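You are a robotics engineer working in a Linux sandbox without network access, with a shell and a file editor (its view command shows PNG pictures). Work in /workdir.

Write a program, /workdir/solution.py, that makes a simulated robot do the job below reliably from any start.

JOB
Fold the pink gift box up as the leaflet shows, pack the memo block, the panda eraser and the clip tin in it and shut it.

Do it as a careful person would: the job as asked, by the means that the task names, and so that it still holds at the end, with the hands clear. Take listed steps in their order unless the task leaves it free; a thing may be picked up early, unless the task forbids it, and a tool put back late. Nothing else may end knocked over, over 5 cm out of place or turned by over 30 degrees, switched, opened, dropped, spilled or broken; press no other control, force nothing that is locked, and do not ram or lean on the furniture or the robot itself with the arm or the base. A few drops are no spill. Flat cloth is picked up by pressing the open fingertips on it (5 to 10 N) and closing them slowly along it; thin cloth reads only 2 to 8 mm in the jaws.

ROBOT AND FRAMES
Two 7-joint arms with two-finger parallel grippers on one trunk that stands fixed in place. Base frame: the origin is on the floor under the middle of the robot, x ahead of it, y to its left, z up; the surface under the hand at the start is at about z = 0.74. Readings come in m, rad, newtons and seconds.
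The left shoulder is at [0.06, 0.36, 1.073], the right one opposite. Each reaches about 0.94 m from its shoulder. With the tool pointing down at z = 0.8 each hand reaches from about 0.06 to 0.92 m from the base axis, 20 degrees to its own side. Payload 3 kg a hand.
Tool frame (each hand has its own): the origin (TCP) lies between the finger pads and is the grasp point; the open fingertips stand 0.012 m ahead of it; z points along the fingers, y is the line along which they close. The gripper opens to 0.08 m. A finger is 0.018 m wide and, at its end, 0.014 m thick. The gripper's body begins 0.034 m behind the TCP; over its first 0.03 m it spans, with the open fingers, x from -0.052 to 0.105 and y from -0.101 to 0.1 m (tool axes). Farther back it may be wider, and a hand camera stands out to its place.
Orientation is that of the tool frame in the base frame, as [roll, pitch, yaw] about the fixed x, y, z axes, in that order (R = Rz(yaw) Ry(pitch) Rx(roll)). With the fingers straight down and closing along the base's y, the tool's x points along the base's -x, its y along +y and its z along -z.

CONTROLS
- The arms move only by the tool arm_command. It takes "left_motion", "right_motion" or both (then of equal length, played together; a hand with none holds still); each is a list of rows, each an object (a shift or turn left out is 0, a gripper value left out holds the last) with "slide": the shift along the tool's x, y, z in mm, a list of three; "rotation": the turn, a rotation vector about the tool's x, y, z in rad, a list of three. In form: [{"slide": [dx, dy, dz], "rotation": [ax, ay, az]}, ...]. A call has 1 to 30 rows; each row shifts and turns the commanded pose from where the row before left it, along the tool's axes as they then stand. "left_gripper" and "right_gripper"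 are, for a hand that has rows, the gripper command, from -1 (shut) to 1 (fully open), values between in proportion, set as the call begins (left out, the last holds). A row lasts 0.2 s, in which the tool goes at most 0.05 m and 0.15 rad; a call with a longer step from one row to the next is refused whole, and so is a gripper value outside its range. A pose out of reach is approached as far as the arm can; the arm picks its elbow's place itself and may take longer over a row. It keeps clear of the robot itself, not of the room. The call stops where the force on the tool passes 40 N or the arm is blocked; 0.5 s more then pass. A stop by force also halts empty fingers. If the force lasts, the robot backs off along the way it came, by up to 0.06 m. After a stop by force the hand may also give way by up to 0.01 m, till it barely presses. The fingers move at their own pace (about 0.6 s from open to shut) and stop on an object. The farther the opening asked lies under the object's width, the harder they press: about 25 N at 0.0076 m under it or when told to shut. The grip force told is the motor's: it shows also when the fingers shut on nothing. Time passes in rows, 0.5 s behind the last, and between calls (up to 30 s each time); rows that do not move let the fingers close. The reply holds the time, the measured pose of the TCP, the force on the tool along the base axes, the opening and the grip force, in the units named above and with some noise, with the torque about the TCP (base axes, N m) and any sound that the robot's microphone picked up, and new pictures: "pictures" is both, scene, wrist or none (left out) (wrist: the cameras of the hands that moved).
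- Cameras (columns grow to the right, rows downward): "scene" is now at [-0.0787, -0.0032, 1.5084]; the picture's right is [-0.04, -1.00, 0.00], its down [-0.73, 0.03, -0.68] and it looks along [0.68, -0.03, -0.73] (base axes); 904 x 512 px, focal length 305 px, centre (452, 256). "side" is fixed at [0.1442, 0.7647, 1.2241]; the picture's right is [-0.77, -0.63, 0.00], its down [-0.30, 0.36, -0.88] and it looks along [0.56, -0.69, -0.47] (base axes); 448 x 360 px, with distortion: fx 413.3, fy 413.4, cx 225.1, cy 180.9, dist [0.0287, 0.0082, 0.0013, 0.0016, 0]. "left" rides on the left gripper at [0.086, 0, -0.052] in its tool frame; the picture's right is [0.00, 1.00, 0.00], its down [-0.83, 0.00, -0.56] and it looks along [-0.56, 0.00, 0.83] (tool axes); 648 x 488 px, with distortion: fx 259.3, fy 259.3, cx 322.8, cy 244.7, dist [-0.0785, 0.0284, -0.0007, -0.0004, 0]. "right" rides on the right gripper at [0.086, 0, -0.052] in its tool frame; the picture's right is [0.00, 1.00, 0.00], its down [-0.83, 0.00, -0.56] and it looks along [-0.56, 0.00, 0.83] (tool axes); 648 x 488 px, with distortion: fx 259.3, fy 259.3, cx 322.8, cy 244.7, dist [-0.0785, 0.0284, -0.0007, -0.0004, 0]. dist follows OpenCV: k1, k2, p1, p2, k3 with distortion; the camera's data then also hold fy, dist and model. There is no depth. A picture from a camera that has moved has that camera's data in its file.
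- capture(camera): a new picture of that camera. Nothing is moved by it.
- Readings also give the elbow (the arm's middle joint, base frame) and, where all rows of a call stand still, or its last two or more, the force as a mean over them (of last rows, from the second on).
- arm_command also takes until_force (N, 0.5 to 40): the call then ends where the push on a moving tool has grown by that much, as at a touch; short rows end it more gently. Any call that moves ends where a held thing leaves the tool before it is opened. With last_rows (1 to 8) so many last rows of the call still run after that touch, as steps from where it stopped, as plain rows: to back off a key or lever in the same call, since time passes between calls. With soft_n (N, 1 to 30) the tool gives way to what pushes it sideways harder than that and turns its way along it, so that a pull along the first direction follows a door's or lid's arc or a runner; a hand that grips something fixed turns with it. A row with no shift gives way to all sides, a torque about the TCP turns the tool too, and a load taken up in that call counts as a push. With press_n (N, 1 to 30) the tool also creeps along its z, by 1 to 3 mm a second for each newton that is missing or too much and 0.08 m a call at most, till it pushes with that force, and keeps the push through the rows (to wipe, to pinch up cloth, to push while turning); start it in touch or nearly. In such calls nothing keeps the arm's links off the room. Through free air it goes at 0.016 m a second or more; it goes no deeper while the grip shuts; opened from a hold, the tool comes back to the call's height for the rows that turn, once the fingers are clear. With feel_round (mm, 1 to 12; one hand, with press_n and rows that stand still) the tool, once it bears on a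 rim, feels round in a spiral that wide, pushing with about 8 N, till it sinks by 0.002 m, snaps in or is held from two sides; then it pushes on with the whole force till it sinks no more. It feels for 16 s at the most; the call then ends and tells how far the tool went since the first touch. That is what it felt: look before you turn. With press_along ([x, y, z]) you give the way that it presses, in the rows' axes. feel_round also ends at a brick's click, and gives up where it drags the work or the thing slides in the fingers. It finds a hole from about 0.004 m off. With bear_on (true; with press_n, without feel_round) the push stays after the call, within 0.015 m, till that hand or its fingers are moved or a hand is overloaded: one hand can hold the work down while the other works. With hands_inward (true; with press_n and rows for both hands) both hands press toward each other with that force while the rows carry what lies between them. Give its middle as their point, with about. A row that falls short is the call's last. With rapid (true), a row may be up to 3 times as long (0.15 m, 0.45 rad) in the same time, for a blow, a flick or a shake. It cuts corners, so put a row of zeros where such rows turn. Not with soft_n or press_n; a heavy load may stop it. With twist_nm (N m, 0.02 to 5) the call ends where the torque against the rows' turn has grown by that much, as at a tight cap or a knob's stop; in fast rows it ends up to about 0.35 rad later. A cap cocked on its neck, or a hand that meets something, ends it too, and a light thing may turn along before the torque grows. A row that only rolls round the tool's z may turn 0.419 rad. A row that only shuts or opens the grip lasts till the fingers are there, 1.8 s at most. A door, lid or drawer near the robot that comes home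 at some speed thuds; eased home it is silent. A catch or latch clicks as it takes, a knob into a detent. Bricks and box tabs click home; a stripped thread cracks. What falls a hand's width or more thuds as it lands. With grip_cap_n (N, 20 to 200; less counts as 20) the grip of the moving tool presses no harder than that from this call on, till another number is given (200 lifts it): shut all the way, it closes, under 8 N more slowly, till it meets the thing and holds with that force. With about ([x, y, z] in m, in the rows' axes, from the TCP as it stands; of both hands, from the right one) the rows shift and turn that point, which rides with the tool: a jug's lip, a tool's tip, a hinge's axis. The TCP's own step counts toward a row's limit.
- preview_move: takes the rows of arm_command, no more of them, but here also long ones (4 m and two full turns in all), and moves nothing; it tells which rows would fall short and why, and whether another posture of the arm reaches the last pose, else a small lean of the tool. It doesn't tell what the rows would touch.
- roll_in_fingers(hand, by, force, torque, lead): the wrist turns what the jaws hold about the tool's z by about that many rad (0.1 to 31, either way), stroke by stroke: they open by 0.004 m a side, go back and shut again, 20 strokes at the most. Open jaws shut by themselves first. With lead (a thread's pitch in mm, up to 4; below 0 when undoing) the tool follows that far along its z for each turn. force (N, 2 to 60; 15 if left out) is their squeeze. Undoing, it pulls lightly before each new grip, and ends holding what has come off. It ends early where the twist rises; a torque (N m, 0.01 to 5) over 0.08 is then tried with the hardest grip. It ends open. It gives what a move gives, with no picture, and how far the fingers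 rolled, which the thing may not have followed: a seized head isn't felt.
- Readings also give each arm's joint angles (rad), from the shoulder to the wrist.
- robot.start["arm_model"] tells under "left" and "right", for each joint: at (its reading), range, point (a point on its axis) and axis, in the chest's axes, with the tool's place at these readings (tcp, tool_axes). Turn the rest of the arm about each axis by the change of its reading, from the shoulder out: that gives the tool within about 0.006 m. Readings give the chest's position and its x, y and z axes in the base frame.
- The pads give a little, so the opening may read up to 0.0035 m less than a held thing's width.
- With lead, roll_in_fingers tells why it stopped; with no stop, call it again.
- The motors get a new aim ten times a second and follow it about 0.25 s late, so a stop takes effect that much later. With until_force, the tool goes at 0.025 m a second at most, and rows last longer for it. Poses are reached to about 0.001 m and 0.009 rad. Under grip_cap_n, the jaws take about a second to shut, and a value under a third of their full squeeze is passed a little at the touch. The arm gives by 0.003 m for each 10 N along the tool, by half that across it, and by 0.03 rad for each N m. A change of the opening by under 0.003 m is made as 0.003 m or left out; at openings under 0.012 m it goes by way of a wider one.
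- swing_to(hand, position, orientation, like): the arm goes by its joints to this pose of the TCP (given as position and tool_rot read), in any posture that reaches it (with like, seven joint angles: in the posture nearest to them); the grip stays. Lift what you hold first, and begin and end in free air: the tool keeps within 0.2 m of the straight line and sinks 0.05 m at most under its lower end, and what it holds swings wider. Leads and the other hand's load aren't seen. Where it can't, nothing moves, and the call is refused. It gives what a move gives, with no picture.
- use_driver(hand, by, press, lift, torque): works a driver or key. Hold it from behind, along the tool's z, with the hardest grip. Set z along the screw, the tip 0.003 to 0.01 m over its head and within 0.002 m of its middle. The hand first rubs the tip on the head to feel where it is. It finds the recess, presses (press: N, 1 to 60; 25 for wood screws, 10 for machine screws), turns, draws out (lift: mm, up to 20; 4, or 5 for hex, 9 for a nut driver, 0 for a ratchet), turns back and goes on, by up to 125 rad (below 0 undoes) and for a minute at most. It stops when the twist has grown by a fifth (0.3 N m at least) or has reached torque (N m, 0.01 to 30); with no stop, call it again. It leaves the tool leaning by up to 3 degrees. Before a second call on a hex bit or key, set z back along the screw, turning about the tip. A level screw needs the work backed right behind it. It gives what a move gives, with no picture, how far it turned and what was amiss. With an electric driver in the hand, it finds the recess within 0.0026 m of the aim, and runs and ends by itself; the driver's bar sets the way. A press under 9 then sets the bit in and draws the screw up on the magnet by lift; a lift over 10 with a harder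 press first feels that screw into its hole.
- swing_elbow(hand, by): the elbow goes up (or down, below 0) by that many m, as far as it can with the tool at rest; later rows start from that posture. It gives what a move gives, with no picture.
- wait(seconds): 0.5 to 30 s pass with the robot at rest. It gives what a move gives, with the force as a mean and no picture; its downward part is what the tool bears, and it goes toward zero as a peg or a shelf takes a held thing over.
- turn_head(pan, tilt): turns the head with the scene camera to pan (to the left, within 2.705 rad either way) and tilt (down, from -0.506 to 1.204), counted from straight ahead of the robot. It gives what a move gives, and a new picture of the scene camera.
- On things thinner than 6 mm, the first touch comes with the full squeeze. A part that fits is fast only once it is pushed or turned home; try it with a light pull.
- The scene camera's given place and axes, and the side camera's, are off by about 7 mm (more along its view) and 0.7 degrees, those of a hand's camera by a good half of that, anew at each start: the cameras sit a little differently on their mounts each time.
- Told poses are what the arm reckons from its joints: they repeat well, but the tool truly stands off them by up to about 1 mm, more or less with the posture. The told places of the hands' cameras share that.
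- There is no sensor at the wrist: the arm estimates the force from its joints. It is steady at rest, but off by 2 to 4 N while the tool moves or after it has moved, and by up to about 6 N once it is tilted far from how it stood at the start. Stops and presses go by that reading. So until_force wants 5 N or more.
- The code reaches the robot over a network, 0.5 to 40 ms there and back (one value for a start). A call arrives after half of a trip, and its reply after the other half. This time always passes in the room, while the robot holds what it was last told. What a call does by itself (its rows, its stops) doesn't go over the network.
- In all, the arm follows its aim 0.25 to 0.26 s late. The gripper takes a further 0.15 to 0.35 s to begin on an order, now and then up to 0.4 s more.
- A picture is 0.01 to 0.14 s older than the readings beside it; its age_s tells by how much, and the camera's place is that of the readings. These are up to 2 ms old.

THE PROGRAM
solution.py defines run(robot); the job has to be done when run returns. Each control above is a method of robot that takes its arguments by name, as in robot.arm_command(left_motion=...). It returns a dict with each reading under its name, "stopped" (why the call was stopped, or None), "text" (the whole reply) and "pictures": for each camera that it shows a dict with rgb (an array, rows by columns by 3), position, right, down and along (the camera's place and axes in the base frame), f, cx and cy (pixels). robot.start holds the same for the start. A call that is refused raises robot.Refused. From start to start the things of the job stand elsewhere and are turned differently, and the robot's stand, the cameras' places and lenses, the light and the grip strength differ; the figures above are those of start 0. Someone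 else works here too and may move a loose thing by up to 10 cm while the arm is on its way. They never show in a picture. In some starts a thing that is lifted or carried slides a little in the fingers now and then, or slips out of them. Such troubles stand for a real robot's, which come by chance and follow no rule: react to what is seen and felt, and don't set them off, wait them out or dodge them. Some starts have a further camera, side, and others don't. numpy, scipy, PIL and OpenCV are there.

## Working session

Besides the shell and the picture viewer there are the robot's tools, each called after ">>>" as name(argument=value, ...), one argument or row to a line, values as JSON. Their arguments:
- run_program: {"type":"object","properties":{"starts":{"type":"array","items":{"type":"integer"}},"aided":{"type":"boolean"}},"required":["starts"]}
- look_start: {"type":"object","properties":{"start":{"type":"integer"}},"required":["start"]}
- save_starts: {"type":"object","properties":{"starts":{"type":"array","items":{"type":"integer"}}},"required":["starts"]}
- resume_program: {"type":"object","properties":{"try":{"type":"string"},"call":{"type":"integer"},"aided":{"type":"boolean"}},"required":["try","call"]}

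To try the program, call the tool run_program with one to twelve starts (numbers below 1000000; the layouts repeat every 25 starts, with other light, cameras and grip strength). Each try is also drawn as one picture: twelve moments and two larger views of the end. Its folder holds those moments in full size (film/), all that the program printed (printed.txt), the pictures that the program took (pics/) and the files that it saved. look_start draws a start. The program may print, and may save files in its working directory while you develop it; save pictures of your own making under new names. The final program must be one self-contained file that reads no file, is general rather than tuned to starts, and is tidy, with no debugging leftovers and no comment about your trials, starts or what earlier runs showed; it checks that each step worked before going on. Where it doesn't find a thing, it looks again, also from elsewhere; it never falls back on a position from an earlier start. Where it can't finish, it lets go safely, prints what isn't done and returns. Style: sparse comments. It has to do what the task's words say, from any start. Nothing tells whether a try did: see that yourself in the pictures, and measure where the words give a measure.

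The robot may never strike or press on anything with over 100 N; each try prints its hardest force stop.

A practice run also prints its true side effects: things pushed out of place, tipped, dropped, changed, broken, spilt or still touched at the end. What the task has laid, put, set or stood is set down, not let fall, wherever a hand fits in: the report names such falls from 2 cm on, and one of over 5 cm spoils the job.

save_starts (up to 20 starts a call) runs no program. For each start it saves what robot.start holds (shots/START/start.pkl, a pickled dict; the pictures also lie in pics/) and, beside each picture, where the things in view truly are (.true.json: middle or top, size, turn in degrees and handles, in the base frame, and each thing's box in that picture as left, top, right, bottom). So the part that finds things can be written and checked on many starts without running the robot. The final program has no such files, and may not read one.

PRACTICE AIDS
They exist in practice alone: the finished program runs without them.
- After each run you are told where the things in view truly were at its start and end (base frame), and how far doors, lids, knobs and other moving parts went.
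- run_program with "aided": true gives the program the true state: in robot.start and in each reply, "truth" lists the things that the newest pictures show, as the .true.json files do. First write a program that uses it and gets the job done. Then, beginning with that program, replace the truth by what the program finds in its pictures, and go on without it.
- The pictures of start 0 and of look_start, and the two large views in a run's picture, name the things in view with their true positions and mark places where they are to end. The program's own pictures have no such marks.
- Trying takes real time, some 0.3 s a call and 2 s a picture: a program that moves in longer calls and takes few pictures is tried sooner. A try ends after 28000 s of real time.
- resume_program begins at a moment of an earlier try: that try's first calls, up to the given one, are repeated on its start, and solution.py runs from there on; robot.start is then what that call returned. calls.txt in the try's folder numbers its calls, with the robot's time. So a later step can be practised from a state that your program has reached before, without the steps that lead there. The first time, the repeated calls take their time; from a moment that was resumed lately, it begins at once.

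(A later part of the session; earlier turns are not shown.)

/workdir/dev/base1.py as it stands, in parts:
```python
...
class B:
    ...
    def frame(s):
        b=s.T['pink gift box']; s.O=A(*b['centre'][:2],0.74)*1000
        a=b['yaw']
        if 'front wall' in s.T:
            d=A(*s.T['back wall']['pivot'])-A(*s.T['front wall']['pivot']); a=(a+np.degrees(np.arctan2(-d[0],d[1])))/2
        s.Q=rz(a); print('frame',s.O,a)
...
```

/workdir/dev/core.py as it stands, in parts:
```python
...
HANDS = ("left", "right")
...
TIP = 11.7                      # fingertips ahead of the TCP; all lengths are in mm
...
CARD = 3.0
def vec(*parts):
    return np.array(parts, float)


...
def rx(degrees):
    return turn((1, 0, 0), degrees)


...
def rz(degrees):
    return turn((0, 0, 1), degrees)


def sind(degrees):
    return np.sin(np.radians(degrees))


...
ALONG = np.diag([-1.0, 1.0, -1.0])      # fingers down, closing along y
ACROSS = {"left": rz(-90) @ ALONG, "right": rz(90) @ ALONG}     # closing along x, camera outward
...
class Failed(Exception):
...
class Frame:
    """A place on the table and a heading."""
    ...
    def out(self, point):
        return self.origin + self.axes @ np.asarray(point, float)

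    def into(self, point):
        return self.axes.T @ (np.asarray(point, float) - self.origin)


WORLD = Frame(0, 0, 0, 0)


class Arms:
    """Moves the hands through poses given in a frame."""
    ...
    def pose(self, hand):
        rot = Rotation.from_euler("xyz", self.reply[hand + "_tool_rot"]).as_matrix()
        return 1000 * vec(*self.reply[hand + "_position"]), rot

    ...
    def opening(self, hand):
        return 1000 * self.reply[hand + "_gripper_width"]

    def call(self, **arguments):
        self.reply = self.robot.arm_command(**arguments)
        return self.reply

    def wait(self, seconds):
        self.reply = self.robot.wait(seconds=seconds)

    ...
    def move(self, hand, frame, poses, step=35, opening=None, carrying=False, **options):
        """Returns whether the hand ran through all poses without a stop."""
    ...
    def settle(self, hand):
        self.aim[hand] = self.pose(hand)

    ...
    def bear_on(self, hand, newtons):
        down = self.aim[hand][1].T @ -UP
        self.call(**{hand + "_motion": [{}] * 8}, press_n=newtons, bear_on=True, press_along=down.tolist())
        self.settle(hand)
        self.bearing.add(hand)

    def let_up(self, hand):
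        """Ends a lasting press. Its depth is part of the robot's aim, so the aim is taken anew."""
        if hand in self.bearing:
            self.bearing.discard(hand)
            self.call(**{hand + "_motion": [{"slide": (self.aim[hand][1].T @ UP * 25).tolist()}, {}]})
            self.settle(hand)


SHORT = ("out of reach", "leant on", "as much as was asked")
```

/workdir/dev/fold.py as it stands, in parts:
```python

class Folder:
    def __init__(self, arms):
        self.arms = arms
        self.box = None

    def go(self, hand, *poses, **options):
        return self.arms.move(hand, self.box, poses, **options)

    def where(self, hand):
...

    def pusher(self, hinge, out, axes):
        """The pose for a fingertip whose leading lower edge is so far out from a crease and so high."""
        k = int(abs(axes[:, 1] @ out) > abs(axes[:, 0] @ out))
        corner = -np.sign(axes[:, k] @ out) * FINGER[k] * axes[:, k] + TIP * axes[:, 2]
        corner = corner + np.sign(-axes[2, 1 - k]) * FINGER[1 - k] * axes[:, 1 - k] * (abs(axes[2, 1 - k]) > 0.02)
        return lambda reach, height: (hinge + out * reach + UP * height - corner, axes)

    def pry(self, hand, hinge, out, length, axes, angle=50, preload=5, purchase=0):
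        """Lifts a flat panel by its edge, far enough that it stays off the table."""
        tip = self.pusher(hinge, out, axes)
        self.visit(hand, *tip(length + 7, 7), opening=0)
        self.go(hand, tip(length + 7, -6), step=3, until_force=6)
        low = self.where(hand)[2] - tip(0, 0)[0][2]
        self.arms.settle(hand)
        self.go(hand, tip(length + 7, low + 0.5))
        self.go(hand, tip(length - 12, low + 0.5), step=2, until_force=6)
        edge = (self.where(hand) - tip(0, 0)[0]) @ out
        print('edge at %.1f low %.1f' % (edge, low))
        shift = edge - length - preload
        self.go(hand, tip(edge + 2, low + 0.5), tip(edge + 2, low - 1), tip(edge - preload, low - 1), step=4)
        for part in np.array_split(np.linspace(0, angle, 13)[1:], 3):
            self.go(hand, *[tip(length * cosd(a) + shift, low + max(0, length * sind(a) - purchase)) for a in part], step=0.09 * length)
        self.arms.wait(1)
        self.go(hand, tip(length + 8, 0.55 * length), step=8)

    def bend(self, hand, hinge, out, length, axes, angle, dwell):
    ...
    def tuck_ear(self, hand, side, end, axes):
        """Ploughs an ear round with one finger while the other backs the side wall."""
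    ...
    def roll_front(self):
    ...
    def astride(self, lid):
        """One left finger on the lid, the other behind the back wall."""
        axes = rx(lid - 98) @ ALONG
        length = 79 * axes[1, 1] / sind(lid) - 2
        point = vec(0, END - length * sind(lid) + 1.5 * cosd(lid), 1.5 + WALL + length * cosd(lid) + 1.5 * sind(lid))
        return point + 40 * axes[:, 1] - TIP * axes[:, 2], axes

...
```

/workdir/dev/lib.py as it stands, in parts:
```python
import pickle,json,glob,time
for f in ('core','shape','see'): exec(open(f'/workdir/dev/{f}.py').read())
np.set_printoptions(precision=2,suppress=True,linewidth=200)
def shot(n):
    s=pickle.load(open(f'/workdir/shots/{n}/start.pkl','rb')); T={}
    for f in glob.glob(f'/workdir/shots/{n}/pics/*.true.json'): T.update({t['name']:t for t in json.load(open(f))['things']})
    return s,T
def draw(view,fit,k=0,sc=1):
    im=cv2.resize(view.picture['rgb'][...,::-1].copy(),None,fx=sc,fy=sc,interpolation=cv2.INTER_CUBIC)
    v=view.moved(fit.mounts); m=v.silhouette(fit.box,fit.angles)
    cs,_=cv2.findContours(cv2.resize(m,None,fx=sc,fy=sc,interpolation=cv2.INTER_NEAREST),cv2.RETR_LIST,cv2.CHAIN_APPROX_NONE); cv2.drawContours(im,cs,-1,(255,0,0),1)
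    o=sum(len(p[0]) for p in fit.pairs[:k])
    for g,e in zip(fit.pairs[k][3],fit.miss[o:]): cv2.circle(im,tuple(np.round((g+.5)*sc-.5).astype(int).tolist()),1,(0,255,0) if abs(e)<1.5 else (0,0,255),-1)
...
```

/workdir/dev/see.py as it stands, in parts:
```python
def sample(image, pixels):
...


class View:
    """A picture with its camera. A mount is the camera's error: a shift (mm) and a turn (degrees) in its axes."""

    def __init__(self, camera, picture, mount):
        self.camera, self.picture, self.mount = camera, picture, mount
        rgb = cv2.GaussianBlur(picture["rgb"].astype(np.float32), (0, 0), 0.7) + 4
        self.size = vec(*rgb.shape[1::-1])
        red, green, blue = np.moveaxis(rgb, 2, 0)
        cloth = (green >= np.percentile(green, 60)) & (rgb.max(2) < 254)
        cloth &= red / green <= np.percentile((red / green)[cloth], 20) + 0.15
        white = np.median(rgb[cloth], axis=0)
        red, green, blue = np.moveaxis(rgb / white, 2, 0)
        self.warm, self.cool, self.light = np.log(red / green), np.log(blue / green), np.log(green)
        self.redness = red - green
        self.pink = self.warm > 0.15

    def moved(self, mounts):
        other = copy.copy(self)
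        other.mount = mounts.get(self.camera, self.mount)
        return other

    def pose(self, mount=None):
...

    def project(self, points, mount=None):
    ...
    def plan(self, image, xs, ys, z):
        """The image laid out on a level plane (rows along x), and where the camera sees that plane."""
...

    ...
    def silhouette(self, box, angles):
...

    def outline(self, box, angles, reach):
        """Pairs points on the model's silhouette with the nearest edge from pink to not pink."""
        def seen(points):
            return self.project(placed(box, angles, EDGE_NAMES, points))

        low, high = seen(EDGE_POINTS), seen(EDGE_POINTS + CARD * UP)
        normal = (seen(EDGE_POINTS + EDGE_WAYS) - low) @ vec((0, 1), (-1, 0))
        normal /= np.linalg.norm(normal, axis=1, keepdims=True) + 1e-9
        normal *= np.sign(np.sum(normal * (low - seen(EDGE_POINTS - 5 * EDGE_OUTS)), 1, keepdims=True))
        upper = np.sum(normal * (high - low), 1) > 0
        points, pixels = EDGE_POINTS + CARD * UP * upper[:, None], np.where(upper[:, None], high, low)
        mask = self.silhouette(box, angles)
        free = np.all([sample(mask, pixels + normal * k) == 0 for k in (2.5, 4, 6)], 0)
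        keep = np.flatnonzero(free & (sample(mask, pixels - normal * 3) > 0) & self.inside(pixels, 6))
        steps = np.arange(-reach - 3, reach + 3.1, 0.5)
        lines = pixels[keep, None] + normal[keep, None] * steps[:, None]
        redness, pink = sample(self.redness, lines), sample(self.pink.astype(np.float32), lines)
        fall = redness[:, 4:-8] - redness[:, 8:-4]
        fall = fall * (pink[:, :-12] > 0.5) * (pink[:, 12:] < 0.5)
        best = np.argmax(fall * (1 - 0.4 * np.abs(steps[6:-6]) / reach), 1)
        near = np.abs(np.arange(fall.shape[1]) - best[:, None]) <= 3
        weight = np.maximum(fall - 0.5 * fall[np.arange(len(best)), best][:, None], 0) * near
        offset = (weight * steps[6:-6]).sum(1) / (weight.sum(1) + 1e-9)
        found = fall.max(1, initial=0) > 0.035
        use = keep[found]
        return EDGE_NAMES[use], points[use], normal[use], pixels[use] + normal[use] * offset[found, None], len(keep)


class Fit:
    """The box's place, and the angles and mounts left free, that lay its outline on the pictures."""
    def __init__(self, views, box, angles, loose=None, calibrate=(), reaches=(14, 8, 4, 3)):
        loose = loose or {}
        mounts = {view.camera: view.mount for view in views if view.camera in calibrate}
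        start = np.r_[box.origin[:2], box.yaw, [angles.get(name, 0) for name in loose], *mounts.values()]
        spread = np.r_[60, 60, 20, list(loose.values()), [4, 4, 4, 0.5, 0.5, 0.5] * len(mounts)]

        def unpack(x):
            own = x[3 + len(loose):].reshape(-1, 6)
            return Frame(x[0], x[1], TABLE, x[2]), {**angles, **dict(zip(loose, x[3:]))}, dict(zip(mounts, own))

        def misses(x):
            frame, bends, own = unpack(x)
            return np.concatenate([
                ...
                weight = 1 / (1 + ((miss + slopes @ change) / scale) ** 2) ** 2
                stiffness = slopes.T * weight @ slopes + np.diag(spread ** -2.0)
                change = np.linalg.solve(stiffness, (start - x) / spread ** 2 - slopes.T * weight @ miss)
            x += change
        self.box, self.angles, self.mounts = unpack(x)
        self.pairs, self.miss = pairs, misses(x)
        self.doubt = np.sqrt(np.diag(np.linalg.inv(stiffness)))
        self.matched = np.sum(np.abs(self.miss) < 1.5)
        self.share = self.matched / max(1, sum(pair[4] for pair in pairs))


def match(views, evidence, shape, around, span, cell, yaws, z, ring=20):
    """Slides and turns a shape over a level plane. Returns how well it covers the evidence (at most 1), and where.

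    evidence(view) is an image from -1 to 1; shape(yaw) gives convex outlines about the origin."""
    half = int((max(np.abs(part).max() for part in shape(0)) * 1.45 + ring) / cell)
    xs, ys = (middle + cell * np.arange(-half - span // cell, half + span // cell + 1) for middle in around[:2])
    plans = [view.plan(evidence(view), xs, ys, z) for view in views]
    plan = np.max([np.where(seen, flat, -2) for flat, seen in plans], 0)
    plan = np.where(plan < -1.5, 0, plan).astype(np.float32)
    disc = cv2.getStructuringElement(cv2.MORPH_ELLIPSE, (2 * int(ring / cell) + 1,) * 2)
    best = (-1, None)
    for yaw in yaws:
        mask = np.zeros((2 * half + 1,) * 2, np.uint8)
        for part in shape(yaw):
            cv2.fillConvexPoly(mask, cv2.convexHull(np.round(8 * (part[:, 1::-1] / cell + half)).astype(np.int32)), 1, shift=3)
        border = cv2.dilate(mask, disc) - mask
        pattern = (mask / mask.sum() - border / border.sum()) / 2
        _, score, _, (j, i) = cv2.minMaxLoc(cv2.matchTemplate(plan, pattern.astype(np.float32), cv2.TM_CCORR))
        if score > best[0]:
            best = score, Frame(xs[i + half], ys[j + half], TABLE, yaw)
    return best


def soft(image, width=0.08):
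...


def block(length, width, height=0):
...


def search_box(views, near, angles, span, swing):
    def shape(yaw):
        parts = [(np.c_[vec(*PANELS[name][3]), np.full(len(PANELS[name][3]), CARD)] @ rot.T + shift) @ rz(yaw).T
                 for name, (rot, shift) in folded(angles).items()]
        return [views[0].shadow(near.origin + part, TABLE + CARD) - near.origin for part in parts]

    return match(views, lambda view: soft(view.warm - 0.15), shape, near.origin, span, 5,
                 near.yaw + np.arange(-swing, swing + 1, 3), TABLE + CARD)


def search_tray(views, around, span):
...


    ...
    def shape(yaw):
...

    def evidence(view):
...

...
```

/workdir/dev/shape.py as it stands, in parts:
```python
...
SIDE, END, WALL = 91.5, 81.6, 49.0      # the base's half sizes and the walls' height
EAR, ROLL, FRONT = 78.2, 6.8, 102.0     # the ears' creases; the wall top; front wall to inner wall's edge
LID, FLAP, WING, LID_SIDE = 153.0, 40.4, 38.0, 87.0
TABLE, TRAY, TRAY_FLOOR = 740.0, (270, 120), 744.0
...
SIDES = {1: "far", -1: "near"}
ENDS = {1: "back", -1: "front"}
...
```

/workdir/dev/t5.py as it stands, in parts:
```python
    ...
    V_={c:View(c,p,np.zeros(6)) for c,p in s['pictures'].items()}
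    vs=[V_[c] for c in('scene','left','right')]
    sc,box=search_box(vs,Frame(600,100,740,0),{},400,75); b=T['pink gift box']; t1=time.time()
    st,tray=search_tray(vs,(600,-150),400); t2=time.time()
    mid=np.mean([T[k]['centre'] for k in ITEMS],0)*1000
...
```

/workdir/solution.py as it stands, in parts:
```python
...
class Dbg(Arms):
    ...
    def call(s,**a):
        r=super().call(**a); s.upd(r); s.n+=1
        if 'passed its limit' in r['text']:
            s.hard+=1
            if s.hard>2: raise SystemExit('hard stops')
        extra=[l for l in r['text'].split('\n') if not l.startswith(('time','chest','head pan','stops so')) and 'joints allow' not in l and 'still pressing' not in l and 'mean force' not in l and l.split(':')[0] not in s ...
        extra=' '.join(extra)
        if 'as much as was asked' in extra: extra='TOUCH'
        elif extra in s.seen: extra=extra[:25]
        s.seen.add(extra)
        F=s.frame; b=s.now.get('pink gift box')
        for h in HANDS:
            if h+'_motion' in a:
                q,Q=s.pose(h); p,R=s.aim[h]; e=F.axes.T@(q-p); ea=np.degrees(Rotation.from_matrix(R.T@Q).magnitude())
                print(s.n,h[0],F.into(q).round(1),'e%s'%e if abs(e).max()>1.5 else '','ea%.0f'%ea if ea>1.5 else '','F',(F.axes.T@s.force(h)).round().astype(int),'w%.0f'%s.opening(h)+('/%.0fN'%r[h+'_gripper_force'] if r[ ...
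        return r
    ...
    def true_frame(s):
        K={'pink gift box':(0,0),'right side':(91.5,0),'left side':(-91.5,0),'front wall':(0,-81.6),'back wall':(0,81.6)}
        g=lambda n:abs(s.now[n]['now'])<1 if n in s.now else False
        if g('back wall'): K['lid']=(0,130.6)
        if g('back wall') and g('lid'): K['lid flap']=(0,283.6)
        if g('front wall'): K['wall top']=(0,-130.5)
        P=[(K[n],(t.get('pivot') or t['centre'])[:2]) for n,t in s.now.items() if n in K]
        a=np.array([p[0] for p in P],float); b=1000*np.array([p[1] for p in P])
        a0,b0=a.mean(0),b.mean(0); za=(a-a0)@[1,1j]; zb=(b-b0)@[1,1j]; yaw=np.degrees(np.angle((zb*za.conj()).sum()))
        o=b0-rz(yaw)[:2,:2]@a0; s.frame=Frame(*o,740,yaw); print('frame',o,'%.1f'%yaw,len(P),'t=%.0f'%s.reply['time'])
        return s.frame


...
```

View /workdir/pics/a.png

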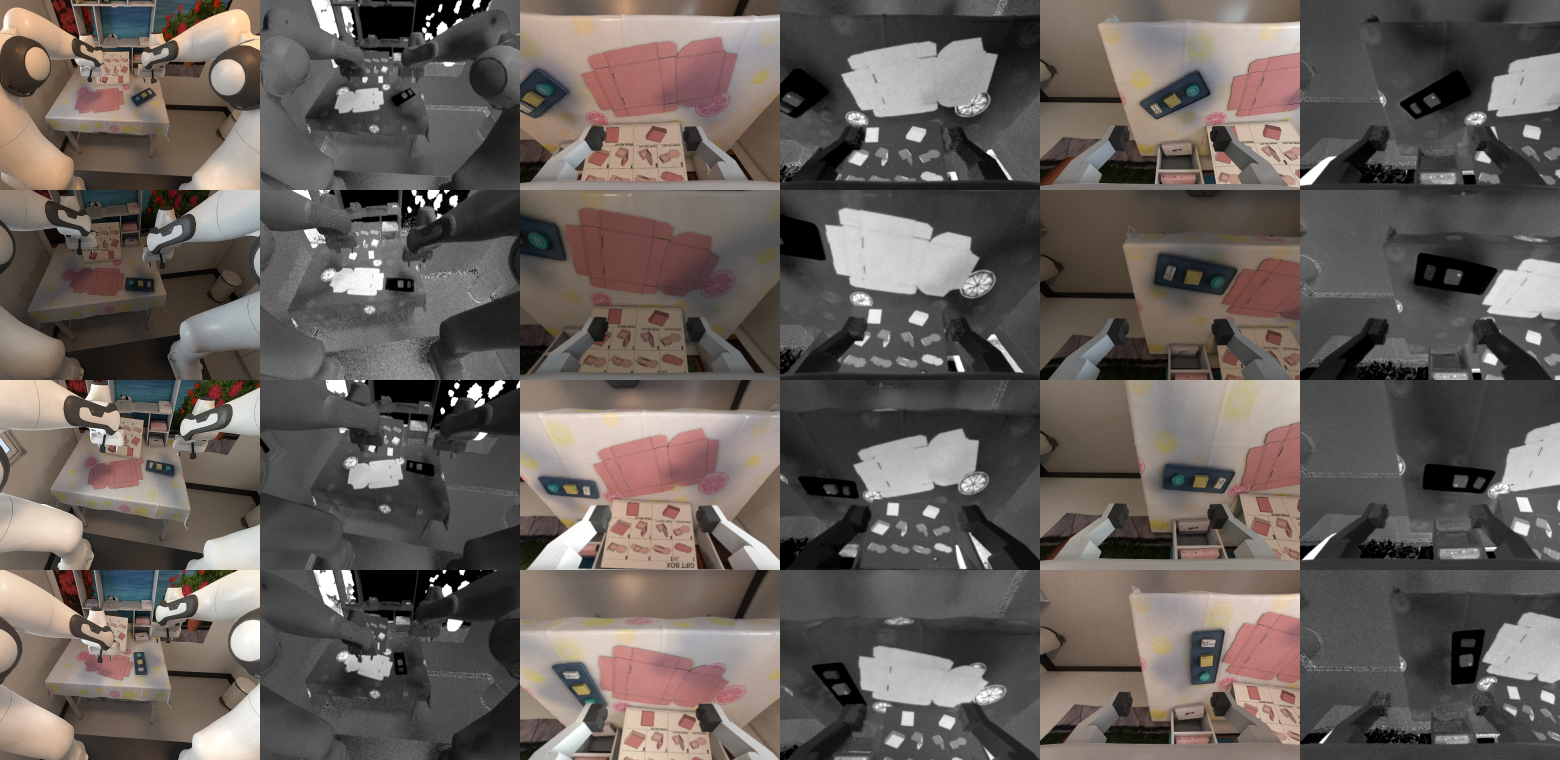

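```bash
cd /workdir; python3 - <<'E'
s=open('dev/see.py').read()
a=s.index("        red, green, blue = np.moveaxis(rgb, 2, 0)"); b=s.index("    def moved(")
s=s[:a]+'''        pinkness = np.log(rgb) @ PINK
        cloth = (rgb[..., 1] >= np.percentile(rgb[..., 1], 60)) & (rgb.max(2) < 254)
        cloth &= pinkness <= np.percentile(pinkness[cloth], 30) + 0.12
        rgb /= np.median(rgb[cloth], axis=0)
        red, green, blue = np.moveaxis(rgb, 2, 0)
        self.warm, self.cool, self.light = np.log(red / green), np.log(blue / green), np.log(green)
        self.redness, self.pinkness = red - green, np.log(rgb) @ PINK - 0.2
        self.pink = self.pinkness > 0

'''+s[b:]
s=s.replace("class View:",'PINK = np.float32([1, -1.7, 0.7])       # weights of the log colours; blind to warm or cool light\n\n\nclass View:')
s=s.replace("soft(view.warm - 0.15)","soft(view.pinkness)")
open('dev/see.py','w').write(s)
E
python3 dev/t5.py | cut -c1-110;  python3 dev/t2.py .3,.3,.3 | tail -1
```

```text
0 box 0.88 [-1.  4.] 1 tray 0.57 [ 3. 12.] | 0.91 [3. 6.] -1 | 0.67 [4. 8.] 0 | 0.78 [2. 7.] -1 0.4 0.1 0.2
1 box 0.72 [3. 3.] -1 tray 0.59 [-3.  1.] | 0.87 [-1. -1.] 1 | 0.74 [-2.  0.] 0 | 0.78 [0. 0.] 0 0.4 0.1 0.2
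2 box 0.86 [-1. -3.] 0 tray 0.50 [12.  6.] | 0.88 [8. 4.] 0 | 0.61 [10.  6.] 0 | 0.74 [5. 4.] -4 0.5 0.1 0.3
3 box 0.86 [ 5. -8.] 2 tray 0.48 [10.  0.] | 0.90 [4. 1.] 0 | 0.71 [ 4. -1.] 0 | 0.63 [4. 2.] -7 0.5 0.1 0.2
4 box 0.69 [ 1. -8.] 1 tray 0.55 [  9. -12.] | 0.92 [ 0. -4.] 1 | 0.85 [ 2. -4.] 0 | 0.68 [ 0. -3.] 4 0.4 0.1 
5 box 0.83 [6. 0.] -1 tray 0.72 [ 8. -3.] | 0.91 [2. 3.] -1 | 0.74 [1. 2.] 0 | 0.80 [2. 4.] -1 0.4 0.1 0.2
6 box 0.68 [ -4. -16.] 1 tray 0.64 [-1. 10.] | 0.91 [-2.  2.] -1 | 0.74 [0. 4.] 0 | 0.90 [-4.  1.] -1 0.4 0.1 
7 box 0.82 [ 1. -5.] -1 tray 0.53 [-1. -6.] | 0.92 [ 0. -2.] 1 | 0.87 [ 0. -2.] 0 | 0.72 [ 1. -1.] -2 0.4 0.1 
8 box 0.59 [-1. -3.] 1 tray 0.79 [-0.  0.] | 0.89 [-1. -2.] 1 | 0.78 [-1. -0.] 0 | 0.83 [-0.  0.] 3 0.4 0.1 0.
9 box 0.81 [-2. -2.] -1 tray 0.56 [-4.  5.] | 0.92 [ 2. -2.] 2 | 0.82 [ 1. -1.] 0 | 0.72 [4. 0.] -8 0.4 0.1 0.
10 box 0.80 [ 12. -28.] -2 tray 0.52 [  7. -23.] | 0.91 [ 2. -3.] -1 | 0.79 [ 2. -2.] 0 | 0.88 [ 3. -2.] 0 0.4
11 box 0.80 [ 3. -3.] 2 tray 0.73 [5. 4.] | 0.91 [ 7. -2.] 1 | 0.80 [ 6. -0.] 0 | 0.92 [ 7. -1.] -1 0.4 0.1 0.
12 box 0.54 [-34.  -4.] 0 tray 0.52 [-57.  90.] | 0.90 [4. 0.] 0 | 0.75 [2. 3.] 0 | 0.79 [6. 0.] -2 0.4 0.1 0.
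13 box 0.82 [-10.   1.] 1 tray 0.56 [ 3. -3.] | 0.91 [-3.  4.] 1 | 0.77 [-3.  4.] 0 | 0.76 [-2.  5.] 6 0.4 0.1
14 box 0.89 [-2. -3.] 0 tray 0.65 [2. 8.] | 0.92 [ 0. -2.] -1 | 0.75 [1. 0.] 0 | 0.89 [-0. -2.] -1 0.4 0.1 0.2
15 box 0.91 [2. 5.] 1 tray 0.54 [5. 5.] | 0.91 [4. 4.] -1 | 0.69 [4. 4.] 0 | 0.91 [4. 5.] -1 0.4 0.1 0.2
16 box 0.80 [  0. -10.] 0 tray 0.57 [-1. -0.] | 0.88 [ 2. 14.] 1 | 0.10 [-281.   90.] 0 | 0.74 [ 0. 13.] 2 0.4
17 box 0.84 [-3.  1.] 1 tray 0.62 [-1.  2.] | 0.90 [-4.  2.] 1 | 0.73 [-4.  3.] 0 | 0.82 [-2.  4.] 1 0.4 0.1 0
18 box 0.61 [ 8. -8.] 1 tray 0.53 [5. 0.] | 0.92 [2. 3.] -1 | 0.78 [3. 4.] 0 | 0.86 [1. 1.] 0 0.4 0.1 0.2
19 box 0.50 [-65. 159.] -50 tray 0.52 [-7. -7.] | 0.92 [-2. -6.] -1 | 0.81 [-2. -4.] 0 | 0.69 [-0. -5.] 6 0.4 
20 box 0.67 [-13.  -4.] 0 tray 0.71 [-21.   7.] | 0.94 [ 1. -1.] 1 | 0.87 [0. 0.] 0 | 0.90 [0. 0.] 1 0.4 0.1 0
21 box 0.55 [-10.   0.] -2 tray 0.61 [-8. -4.] | 0.91 [-1.  0.] 0 | 0.76 [-0.  1.] 0 | 0.85 [-2.  2.] -2 0.4 0
22 box 0.88 [-4. -4.] -1 tray 0.76 [ 8. -7.] | 0.92 [ 5. -0.] 1 | 0.80 [4. 1.] 0 | 0.85 [4. 2.] 0 0.4 0.1 0.2
23 box 0.86 [-9.  0.] -1 tray 0.52 [-53.  14.] | 0.88 [-4.  2.] 1 | 0.87 [-4.  4.] 0 | 0.68 [-4.  4.] -3 0.4 0
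24 box 0.80 [-2.  4.] 1 tray 0.52 [-2.  2.] | 0.91 [1. 1.] 1 | 0.75 [0. 2.] 0 | 0.73 [2. 4.] 3 0.4 0.1 0.2
[ 1.21 -3.02  0.31] [3.65 3.04 0.36] [ 0.01 -0.69  1.   -0.17 -0.24 -0.17] [0.01 2.79 4.12 0.2  0.19 0.13]
```

```bash
cd /workdir; cat > dev/t6.py <<'E'
exec(open('/workdir/dev/lib.py').read())
rows=[]
for n in (12,19):
    s,T=shot(n); r=[]
    for c in('scene','left','right'):
        v=View(c,s['pictures'][c],np.zeros(6))
        fl,seen=v.plan(soft(v.pinkness),np.arange(1300,0,-5.),np.arange(900,-700,-5.),743)
        r.append(((fl*seen+1)*127).astype(np.uint8))
    rows.append(np.hstack(r))
cv2.imwrite('pics/a.png',np.vstack(rows))
for n in range(25):
    s,T=shot(n); c=np.array(T['pink gift box']['centre'])*1000
    g=np.stack(np.meshgrid(np.arange(-80,80,4.),np.arange(-80,250,4.),[0.]),-1).reshape(-1,3)@rz(T['pink gift box']['yaw']).T+c
    v=View('left',s['pictures']['left'],np.zeros(6)); print(np.percentile(sample(v.pinkness+.2,v.project(g)),[5,50]),end=' ')
E
python3 dev/t6.py
```

```text
[0.34 0.36] [0.33 0.36] [0.34 0.36] [0.38 0.41] [0.33 0.35] [0.31 0.33] [0.32 0.34] [0.32 0.34] [0.33 0.35] [0.33 0.35] [0.32 0.34] [0.32 0.34] [0.31 0.33] [0.33 0.35] [0.32 0.33] [0.35 0.36] [0.34 0.36] [0.31 0.33] [0.39 0.41] [0.31 0.34] [0.33 0.36] [0.33 0.35] [0.33 0.35] [0.32 0.34] [0.34 0.37] 
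```

View /workdir/pics/a.png

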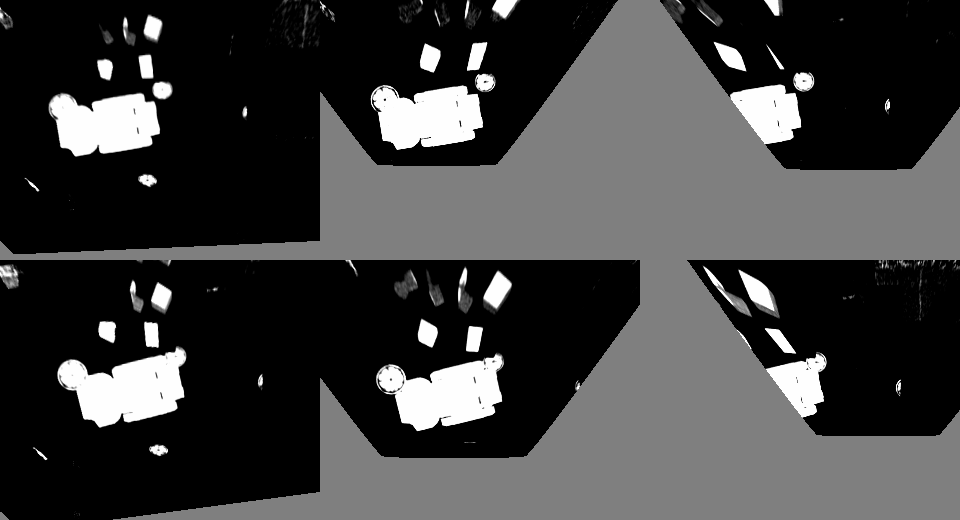

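```bash
cd /workdir; cp -r dev dev_old; python3 - <<'E'
s=open('dev/see.py').read()
s=s.replace("np.log(rgb) @ PINK - 0.2","np.log(rgb) @ PINK - 0.17")
s=s.replace('''    plans = [view.plan(evidence(view), xs, ys, z) for view in views]
    plan = np.max([np.where(seen, flat, -2) for flat, seen in plans], 0)
    plan = np.where(plan < -1.5, 0, plan).astype(np.float32)
''','''    plan = np.zeros((len(xs), len(ys)), np.float32)
    for view in reversed(views):
        flat, seen = view.plan(evidence(view), xs, ys, z)
        plan[seen] = flat[seen]
''')
s=s.replace('''        self.size = vec(*rgb.shape[1::-1])
''','''        self.size = vec(*rgb.shape[1::-1])
        if camera in HANDS:
            self.size[1] = picture["cy"] + 0.32 * picture["f"]      # the fingers begin here
''')
s=s.replace('''    def outline(self''','''    def cover(self, box, angles):
        """How much more pink than other colours the model's silhouette takes in, in pixels."""
        rows = int(self.size[1])
        return soft(self.pinkness[:rows])[self.silhouette(box, angles)[:rows] > 0].sum()

    def outline(self''')
s=s.replace("[4, 4, 4, 0.5, 0.5, 0.5] * len(mounts)","[4, 4, 4, 0.4, 0.4, 0.4] * len(mounts)")
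s=s.replace('''        self.share = self.matched / max(1, sum(pair[4] for pair in pairs))
''','''        self.share = self.matched / max(1, sum(pair[4] for pair in pairs))
        self.good = self.matched >= 30 and self.share >= 0.4 and self.doubt[:2].max() < 4
''')
open('dev/see.py','w').write(s)
E
cat > dev/job0.py <<'E'


LEFT, RIGHT = ACROSS["left"], ACROSS["right"]
OTHER = {"left": "right", "right": "left"}
LOOKOUT = {"left": (vec(0, 70, 200), LEFT), "right": (vec(0, -120, 200), RIGHT)}


class Worker:
    """Keeps track of the box and moves the hands in its frame."""

    def __init__(self, robot):
        self.robot, self.arms = robot, Arms(robot)
        self.mounts = {camera: np.zeros(6) for camera in ("scene", *HANDS)}
        self.box, self.angles = Frame(600, 100, TABLE, 0), {}
        self.goal = self.tray = self.edge = None

    def go(self, hand, *poses, **options):
        return self.arms.move(hand, self.box, poses, **options)

    def where(self, hand):
        return self.box.into(self.arms.pose(hand)[0])

    def above(self, hand, height):
        point, rot = self.arms.aim[hand]
        point = self.box.into(point)
        return vec(point[0], point[1], max(height, point[2])), self.box.axes.T @ rot

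    def visit(self, hand, point, axes, height=110, **options):
        """Goes up, over and down to a pose."""
        self.arms.let_up(hand)
        over = vec(point[0], point[1], max(height, point[2]))
        self.go(hand, self.above(hand, height), (over, axes), (point, axes), **options)
        if np.linalg.norm(self.where(hand) - point) > 2.5:
            self.arms.settle(hand)
            self.go(hand, (point, axes))

    def view(self, camera):
        return View(camera, self.robot.capture(camera=camera)["pictures"][camera], self.mounts[camera])

    def view_from(self, hand, point, axes):
        self.visit(hand, point, axes, opening=80)
        self.arms.wait(0.5)
        return self.view(hand)

    def fit(self, view, loose):
        """Finds the box in a view, and each loose panel's angle within its range."""
        spread = {name: 10 for name in loose}
        fit = Fit([view], self.box, self.angles, spread)
        if not fit.good:
            rough = self.box
            for span, swing in ((140, 36), (40, 9)):
                rough = search_box([view], rough, self.angles, span, swing)[1]
            fit = Fit([view], rough, self.angles, spread)
        angles = dict(fit.angles)
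        for name, (low, high) in loose.items():
            angles[name] = max([angles[name], *range(low, high + 1, 6)], key=lambda angle: (
                view.cover(fit.box, {**angles, name: angle}) - 3 * abs(angle - self.angles.get(name, 0))))
        return Fit([view], fit.box, angles, spread, reaches=(6, 4, 3))

    def look(self, hand, loose=None, pose=None):
        """Brings the box's place and angles up to date. Returns how far it had moved."""
        point, axes = pose or LOOKOUT[hand]
        for aside in ((0, 0, 0), (-50, 0, 50), (30, 0, 100)):
            fit = self.fit(self.view_from(hand, point + aside, axes), loose or {})
            if fit.good:
                moved = fit.box.distance(self.box)
                self.box, self.angles = fit.box, fit.angles
                return moved
        raise Failed("the box can't be made out")

    def hold(self, hand, u, v, axes, newtons=26, opening=80):
        self.visit(hand, vec(u, v, TIP + CARD + 9), axes, opening=opening)
        self.go(hand, (vec(u, v, TIP - 3), axes), step=4, until_force=6)
        self.arms.bear_on(hand, newtons)

    def secure(self, hand, u, v, axes, loose=None, pose=None, **options):
        """One hand holds the card down, and the other looks whether it still lies where it was."""
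        for _ in range(3):
            self.hold(hand, u, v, axes, **options)
            if self.look(OTHER[hand], loose, pose) < 12:
                return
            self.visit(hand, *LOOKOUT[hand])
            self.lay_out()
        raise Failed("the box doesn't stay put")

    def find_blank(self):
        views = [View(camera, self.robot.start["pictures"][camera], self.mounts[camera]) for camera in (*HANDS, "scene")]
        for x, y in ((480, 150), (600, 300), (480, 0), (None, None)):
            score, self.box = search_box(views, Frame(600, 100, TABLE, 0), {}, 400, 90)
            if score > 0.5:
                return views
            if x is None:
                raise Failed("the flat box isn't to be seen")
            self.arms.move("left", WORLD, [(vec(x, y, TABLE + 340), ALONG)])
            views = [self.view("left"), self.view("scene")]

    def find_tray(self, views):
        rough = search_tray(views, (600, -150), 400)[1]
        for x, y in (rough.origin[:2], (600, -200), (650, -380), (700, -100)):
            self.arms.move("right", WORLD, [(vec(x - 60, min(y, -120), TABLE + 270), ALONG)])
            self.arms.wait(0.5)
            score, tray = search_tray([self.view("right")], (x, y), 200)
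            if score > 0.4:
                self.tray = tray
                return
        raise Failed("the tray isn't to be seen")

    def tray_reach(self):
        return self.tray.origin[1] + (block(*TRAY) @ self.tray.axes.T)[:, 1].max()

    def lay_out(self):
        """Slides the box under two fingertips till it lies square where both hands reach it."""
        for _ in range(5):
            self.look("left")
            way, swing = self.goal.origin - self.box.origin, self.goal.yaw - self.box.yaw
            if np.linalg.norm(way) < 10 and abs(swing) < 4:
                return
            self.visit("left", vec(0, 30, 24), LEFT, opening=80)
            self.go("left", (vec(0, 30, 5), LEFT), step=4, until_force=6)
            grip = vec(0, 30, self.where("left")[2] - 8)
            self.go("left", (grip, LEFT))
            count = int(max(np.linalg.norm(way), 2 * abs(swing)) / 5) + 2
            frames = [Frame(*(self.box.origin + 1.1 * way * s), self.box.yaw + 1.2 * swing * s * s)
                      for s in np.linspace(0, 1, count)[1:]]
            self.arms.move("left", WORLD, [(frame.out(grip), frame.axes @ LEFT) for frame in frames])
            self.box = Frame(*(self.box.origin + 0.9 * way), self.box.yaw + 0.7 * swing)
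        self.look("left")
        if self.box.distance(self.goal) > 30:
            raise Failed("the box won't slide")

    def calibrate(self):
        """Finds how the hand cameras sit on their mounts, from turned views of the flat box."""
        for _ in range(3):
            views = [self.view_from("left", *pose) for pose in (
                LOOKOUT["left"], (vec(-10, 80, 260), ALONG), (vec(40, 160, 230), rz(-35) @ LEFT))]
            views += [self.view_from("right", *pose) for pose in (
                (vec(-10, -120, 260), ALONG), (vec(20, -130, 170), rz(25) @ RIGHT), LOOKOUT["right"])]
            fit = Fit(views, self.box, {}, calibrate=HANDS, reaches=(14, 10, 6, 4, 3))
            if all(Fit([view.moved(fit.mounts)], fit.box, {}, reaches=(3,)).share > 0.5 for view in views):
                self.box = fit.box
                self.mounts.update(fit.mounts)
                return
            self.lay_out()
        raise Failed("the views of the box don't agree")

    def prepare(self):
        self.find_tray(self.find_blank())
        self.look("left")
        self.find_edge()
        self.goal = Frame(np.clip(560, self.edge + 62, self.edge + 150), max(180, self.tray_reach() + 222), TABLE, 0)
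        self.lay_out()
        self.calibrate()
E
python3 - <<'E'
s=open('/workdir/dev/core.py').read()
s=s.replace('''

WORLD = Frame''','''
    def distance(self, other):
        """About how far a point of the box lies from its place in the other frame."""
        return np.linalg.norm(self.origin - other.origin) + 2 * abs(self.yaw - other.yaw)


WORLD = Frame''')
open('/workdir/dev/core.py','w').write(s)
s=open('/workdir/dev/fold.py').read()
a=s.index("class Folder"); b=s.index("    def pusher")
s=s[:a]+"class Folder(Worker):\n"+s[b:]
import re
s=re.sub(r" *self\.arms\.snap\(.*\)\n","",s)
s=re.sub(r" *print\('edge.*\n","",s)
s=s.replace(", preload=5, purchase=0):",", preload=5):").replace("low + max(0, length * sind(a) - purchase)","low + length * sind(a)")
open('/workdir/dev/fold.py','w').write(s)
E
cat > dev/job1.py <<'E'


class Job(Folder):
    def fold_sides(self):
        loose = {side: (0, 100) for side in SIDES.values()}
        for _ in range(3):
            flat = [s for s, side in SIDES.items() if self.angles.get(side, 0) < 14]
            if flat:
                self.secure("right", 10, -66, rx(18) @ RIGHT)
            for s in flat:
                self.pry("left", vec(s * SIDE, 55, 0), s * U, WALL, LEFT)
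                self.angles[SIDES[s]] = 24
            self.secure("right", 10, -160, RIGHT, loose)
            for s in (-1, 1):
                if 14 <= self.angles[SIDES[s]] < 78:
                    self.bend("left", vec(s * SIDE, 0, 0), s * U, WALL, LEFT, 154, 6)
                    self.angles[SIDES[s]] = 88
            self.look("left", loose)
            if all(self.angles[side] >= 78 for side in loose):
                return
        raise Failed("the side walls don't stand")

    def fold_ears(self, end):
        hand, axes = ("left", LEFT) if end > 0 else ("right", rx(12) @ RIGHT)
        ears = {s: f"{side} {ENDS[end]} ear" for s, side in SIDES.items()}
        if end < 0:
            self.secure("left", 10, 170, LEFT)
        for _ in range(3):
            for s, ear in ears.items():
                if self.angles.get(ear, 0) < 60:
                    self.tuck_ear(hand, s, end, axes)
                    self.angles[ear] = 92
            self.look(hand, {ear: (0, 96) for ear in ears.values()})
            if all(self.angles[ear] >= 60 for ear in ears.values()):
                return
        raise Failed("the ears don't stay in")

    def fold_front(self):
        for _ in range(3):
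            self.secure("left", 0, 45, rx(-12) @ ALONG, pose=(vec(0, -150, 200), RIGHT), opening=0)
            self.pry("right", vec(0, -END, 0), -V, FRONT, ALONG, 52)
            self.angles["front"] = 24
            self.secure("left", 10, 190, LEFT, {"front": (0, 40)})
            if self.angles["front"] > 14:
                break
        else:
            raise Failed("the front wall stays flat")
        self.roll_front()
        self.angles.update(front=90, top=90, inner=90)
        self.look("right", {"front": (30, 96)})
E
cat > dev/dbg.py <<'E'

np.set_printoptions(precision=1,suppress=True,linewidth=200)
import pickle, time as _t
LOG=open('log.txt','w')
def log(*a): print(*a,file=LOG,flush=True)
def say(*a): print(*a); log(*a)
def tname(n):
    n=n.replace('far ','right ').replace('near ','left ')
    return {'far':'right side','near':'left side','front':'front wall','back':'back wall','top':'wall top','inner':'inner wall','flap':'lid flap','right wing':'right lid wing','left wing':'left lid wing'}.get(n,n)
class Spy:
    def __init__(s,robot):
        s.r=robot; s.start=robot.start; s.Refused=robot.Refused; s.T={}; s.last={}; s.n=0; s.hard=0; s.seen=set(); s.job=None; s.upd(robot.start); s.time=0
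    def upd(s,r):
        s.now={t['name'].replace('pink gift box ',''):t for t in r.get('truth') or []}
        s.T.update(s.now); s.time=r.get('time',0)
    def changed(s,n,v):
        if abs(s.last.get(n,0)-v)<0.7: return False
        s.last[n]=v; return True
    def angles(s):
        return ' '.join(''.join(w[0] for w in n.split())+'=%.0f'%t['now'] for n,t in s.now.items() if 'now' in t and s.changed(n,t['now']))
    def __getattr__(s,name):
        def call(**a):
            r=getattr(s.r,name)(**a); s.n+=1; s.upd(r)
            if name!='arm_command': log(s.n,name,a.get('camera',''),s.angles()); return r
            if 'passed its limit' in r['text']:
                s.hard+=1; say('HARD at call',s.n)
                if s.hard>4: raise SystemExit('hard stops')
            extra=' '.join(l for l in r['text'].split('\n') if not l.startswith(('time','chest','head pan','stops so')) and 'joints allow' not in l and 'still pressing' not in l and 'mean force' not in l and l.split(':')[0] not in s.start)
            if 'as much as was asked' in extra: extra='TOUCH'
            elif extra in s.seen: extra=extra[:25]
            s.seen.add(extra)
            F=s.job.box; b=s.now.get('pink gift box')
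            for h in HANDS:
                if h+'_motion' in a:
                    q=1000*vec(*r[h+'_position']); Q=Rotation.from_euler('xyz',r[h+'_tool_rot']).as_matrix(); p,R=s.job.arms.aim[h]; e=F.axes.T@(q-p); ea=np.degrees(Rotation.from_matrix(R.T@Q).magnitude())
                    log(s.n,h[0],F.into(q).round(1),'e%s'%e if abs(e).max()>1.5 else '','ea%.0f'%ea if ea>1.5 else '','F',(F.axes.T@vec(*r[h+'_force'])).round().astype(int),'w%.0f'%(1000*r[h+'_gripper_width'])+('/%.0fN'%r[h+'_gripper_force'] if r[h+'_gripper_force']>2 else ''),'|o%.0f'%np.linalg.norm(r[HANDS[h=='left']+'_force']),b and F.into(vec(*b['centre'])*1000).round().astype(int),b and '%.0f'%(b['yaw']-F.yaw),b and b['tilt'] or '',s.angles(),extra[:260])
            return r
        return call
    def true_frame(s):
        K={'pink gift box':(0,0),'right side':(91.5,0),'left side':(-91.5,0),'front wall':(0,-81.6),'back wall':(0,81.6)}
        g=lambda n:abs(s.now[n]['now'])<1 if n in s.now else False
        if g('back wall'): K['lid']=(0,130.6)
        if g('back wall') and g('lid'): K['lid flap']=(0,283.6)
        if g('front wall'): K['wall top']=(0,-130.5)
        P=[(K[n],(t.get('pivot') or t['centre'])[:2]) for n,t in s.now.items() if n in K]
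        if len(P)<2: return None
        a=np.array([p[0] for p in P],float); b=1000*np.array([p[1] for p in P])
        a0,b0=a.mean(0),b.mean(0); za=(a-a0)@[1,1j]; zb=(b-b0)@[1,1j]; yaw=np.degrees(np.angle((zb*za.conj()).sum()))
        return Frame(*(b0-rz(yaw)[:2,:2]@a0),740,yaw)
class DJob(Job):
    def __init__(s,robot):
        s.spy=Spy(robot); s.spy.job=s; super().__init__(s.spy); s.k=0
    def view(s,camera):
        v=super().view(camera); s.k+=1; t=s.spy.true_frame()
        pic={k:x for k,x in v.picture.items() if k!='rgb'}; pic['png']=cv2.imencode('.png',v.picture['rgb'])[1]
        pickle.dump(dict(camera=camera,pic=pic,mount=v.mount,box=(*s.box.origin,s.box.yaw),angles=s.angles,true=t and (*t.origin,t.yaw),truth=s.spy.now,call=s.spy.n,stage=getattr(s,'stage',''),mounts=s.mounts),open('v%03d.pkl'%s.k,'wb'))
        return v
    def fit(s,view,loose):
        f=super().fit(view,loose); t=s.spy.true_frame()
        log('FIT v%d'%s.k,view.camera,'good' if f.good else 'BAD',f.matched,'%.2f'%f.share,'at',f.box.origin[:2],'%.1f'%f.box.yaw,'doubt',f.doubt[:3],t and 'err %s %.1f'%(t.into(f.box.origin)[:2],f.box.yaw-t.yaw),' '.join('%s=%.0f(%s)'%(n,f.angles[n],s.spy.now.get(tname(n),{}).get('now')) for n in loose))
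        return f
    def calibrate(s):
        super().calibrate(); t=s.spy.true_frame()
        log('CAL',s.mounts['left'].round(2).tolist(),s.mounts['right'].round(2).tolist(),t and 'err %s %.1f'%(t.into(s.box.origin)[:2],s.box.yaw-t.yaw))
    def do(s,name,*a):
        s.stage=name; log('STAGE',name,a,'call',s.spy.n,'t=%.0f'%s.spy.time); getattr(s,name)(*a)
        pickle.dump(dict(box=(*s.box.origin,s.box.yaw),angles=s.angles,mounts=s.mounts,edge=s.edge,tray=s.tray and (*s.tray.origin,s.tray.yaw),goal=s.goal and (*s.goal.origin,s.goal.yaw),bearing=s.arms.bearing),open('state%03d.pkl'%s.spy.n,'wb'))
E
python3 - <<'E'
exec(open('/workdir/dev/lib.py').read())
E_={0:438,1:502,2:448,3:446,4:404,5:460,6:436,7:354,8:440,9:494,10:512,11:350,12:468,13:438,14:496,15:394,16:494,17:386,18:458,19:412,20:374,21:480,22:400,23:534,24:440}
T={tuple(int(round(1000*c)) for c in shot(n)[1]['pink gift box']['centre'][:2]):E_[n] for n in range(25)}
open('/workdir/dev/p.py','w').write('''
EDGE=%s
def run(robot):
    j=DJob(robot)
    def fe():
        j.edge=min(EDGE.items(),key=lambda k:np.linalg.norm(vec(*c)-k[0]))[1]
    c=vec(*j.spy.T['pink gift box']['centre'][:2])*1000
    j.find_edge=fe
    j.do('prepare'); j.do('fold_sides'); j.do('fold_ears',1); j.do('fold_ears',-1); j.do('fold_front')
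'''%T)
E
cat > build.sh <<'E'
cd /workdir; cat dev/core.py dev/shape.py dev/see.py dev/job0.py dev/fold.py dev/job1.py dev/dbg.py dev/p.py > solution.py; python3 -m py_compile solution.py
E
sh build.sh; sed -i "s/vs=\[V_\[c\] for c in('scene','left','right')\]/vs=[V_[c] for c in('left','right','scene')]/; s/search_tray(vs,/search_tray(vs[::-1][1:]+vs[2:],/" dev/t5.py; python3 dev/t5.py | cut -d'|' -f1 | paste - - 
```

```text
0 box 0.90 [-1.  9.] 1 tray 0.68 [3. 4.] 	1 box 0.89 [-2. -7.] 2 tray 0.73 [-7. -3.] 
2 box 0.90 [-1. -3.] 0 tray 0.67 [-4.  2.] 	3 box 0.92 [ 5. -3.] 2 tray 0.51 [ 6. -4.] 
4 box 0.89 [ 1. -8.] 1 tray 0.73 [ 5. -8.] 	5 box 0.89 [1. 0.] -1 tray 0.63 [ 4. -3.] 
6 box 0.88 [-4. -1.] 1 tray 0.64 [-5. 10.] 	7 box 0.93 [1. 5.] -1 tray 0.77 [-5. -2.] 
8 box 0.68 [ 9. -3.] 1 tray 0.77 [-0. -4.] 	9 box 0.84 [-2.  3.] -1 tray 0.71 [-8. -7.] 
10 box 0.86 [ 2. -3.] 1 tray 0.71 [ 7. -3.] 	11 box 0.84 [-2. -3.] 2 tray 0.74 [13. -4.] 
12 box 0.88 [ 1. -9.] 0 tray 0.54 [-1.  6.] 	13 box 0.90 [-5. -9.] 1 tray 0.66 [-5.  5.] 
14 box 0.89 [-2.  2.] 0 tray 0.74 [-2.  4.] 	15 box 0.93 [2. 5.] 1 tray 0.65 [9. 1.] 
16 box 0.83 [0. 0.] 0 tray 0.69 [-1. 12.] 	17 box 0.85 [-3.  1.] 1 tray 0.77 [-1. -2.] 
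18 box 0.88 [ 3. -8.] 1 tray 0.69 [1. 8.] 	19 box 0.78 [0. 4.] 1 tray 0.72 [ -3. -11.] 
20 box 0.86 [-3. -4.] 0 tray 0.74 [ 3. -1.] 	21 box 0.78 [ 0. -5.] 1 tray 0.73 [ 4. -0.] 
22 box 0.92 [-9.  1.] -1 tray 0.76 [ 4. -7.] 	23 box 0.93 [1. 0.] -1 tray 0.71 [-9.  2.] 
24 box 0.84 [ 3. -1.] 1 tray 0.69 [-6. -2.] 	
```

```bash
cd /workdir; sed -i 's/rough = search_tray(views, (600, -150), 400)\[1\]/rough = search_tray(sorted(views, key=lambda view: view.camera != "right"), (600, -150), 400)[1]/' dev/job0.py; sh build.sh
```

```text
(no output)
```

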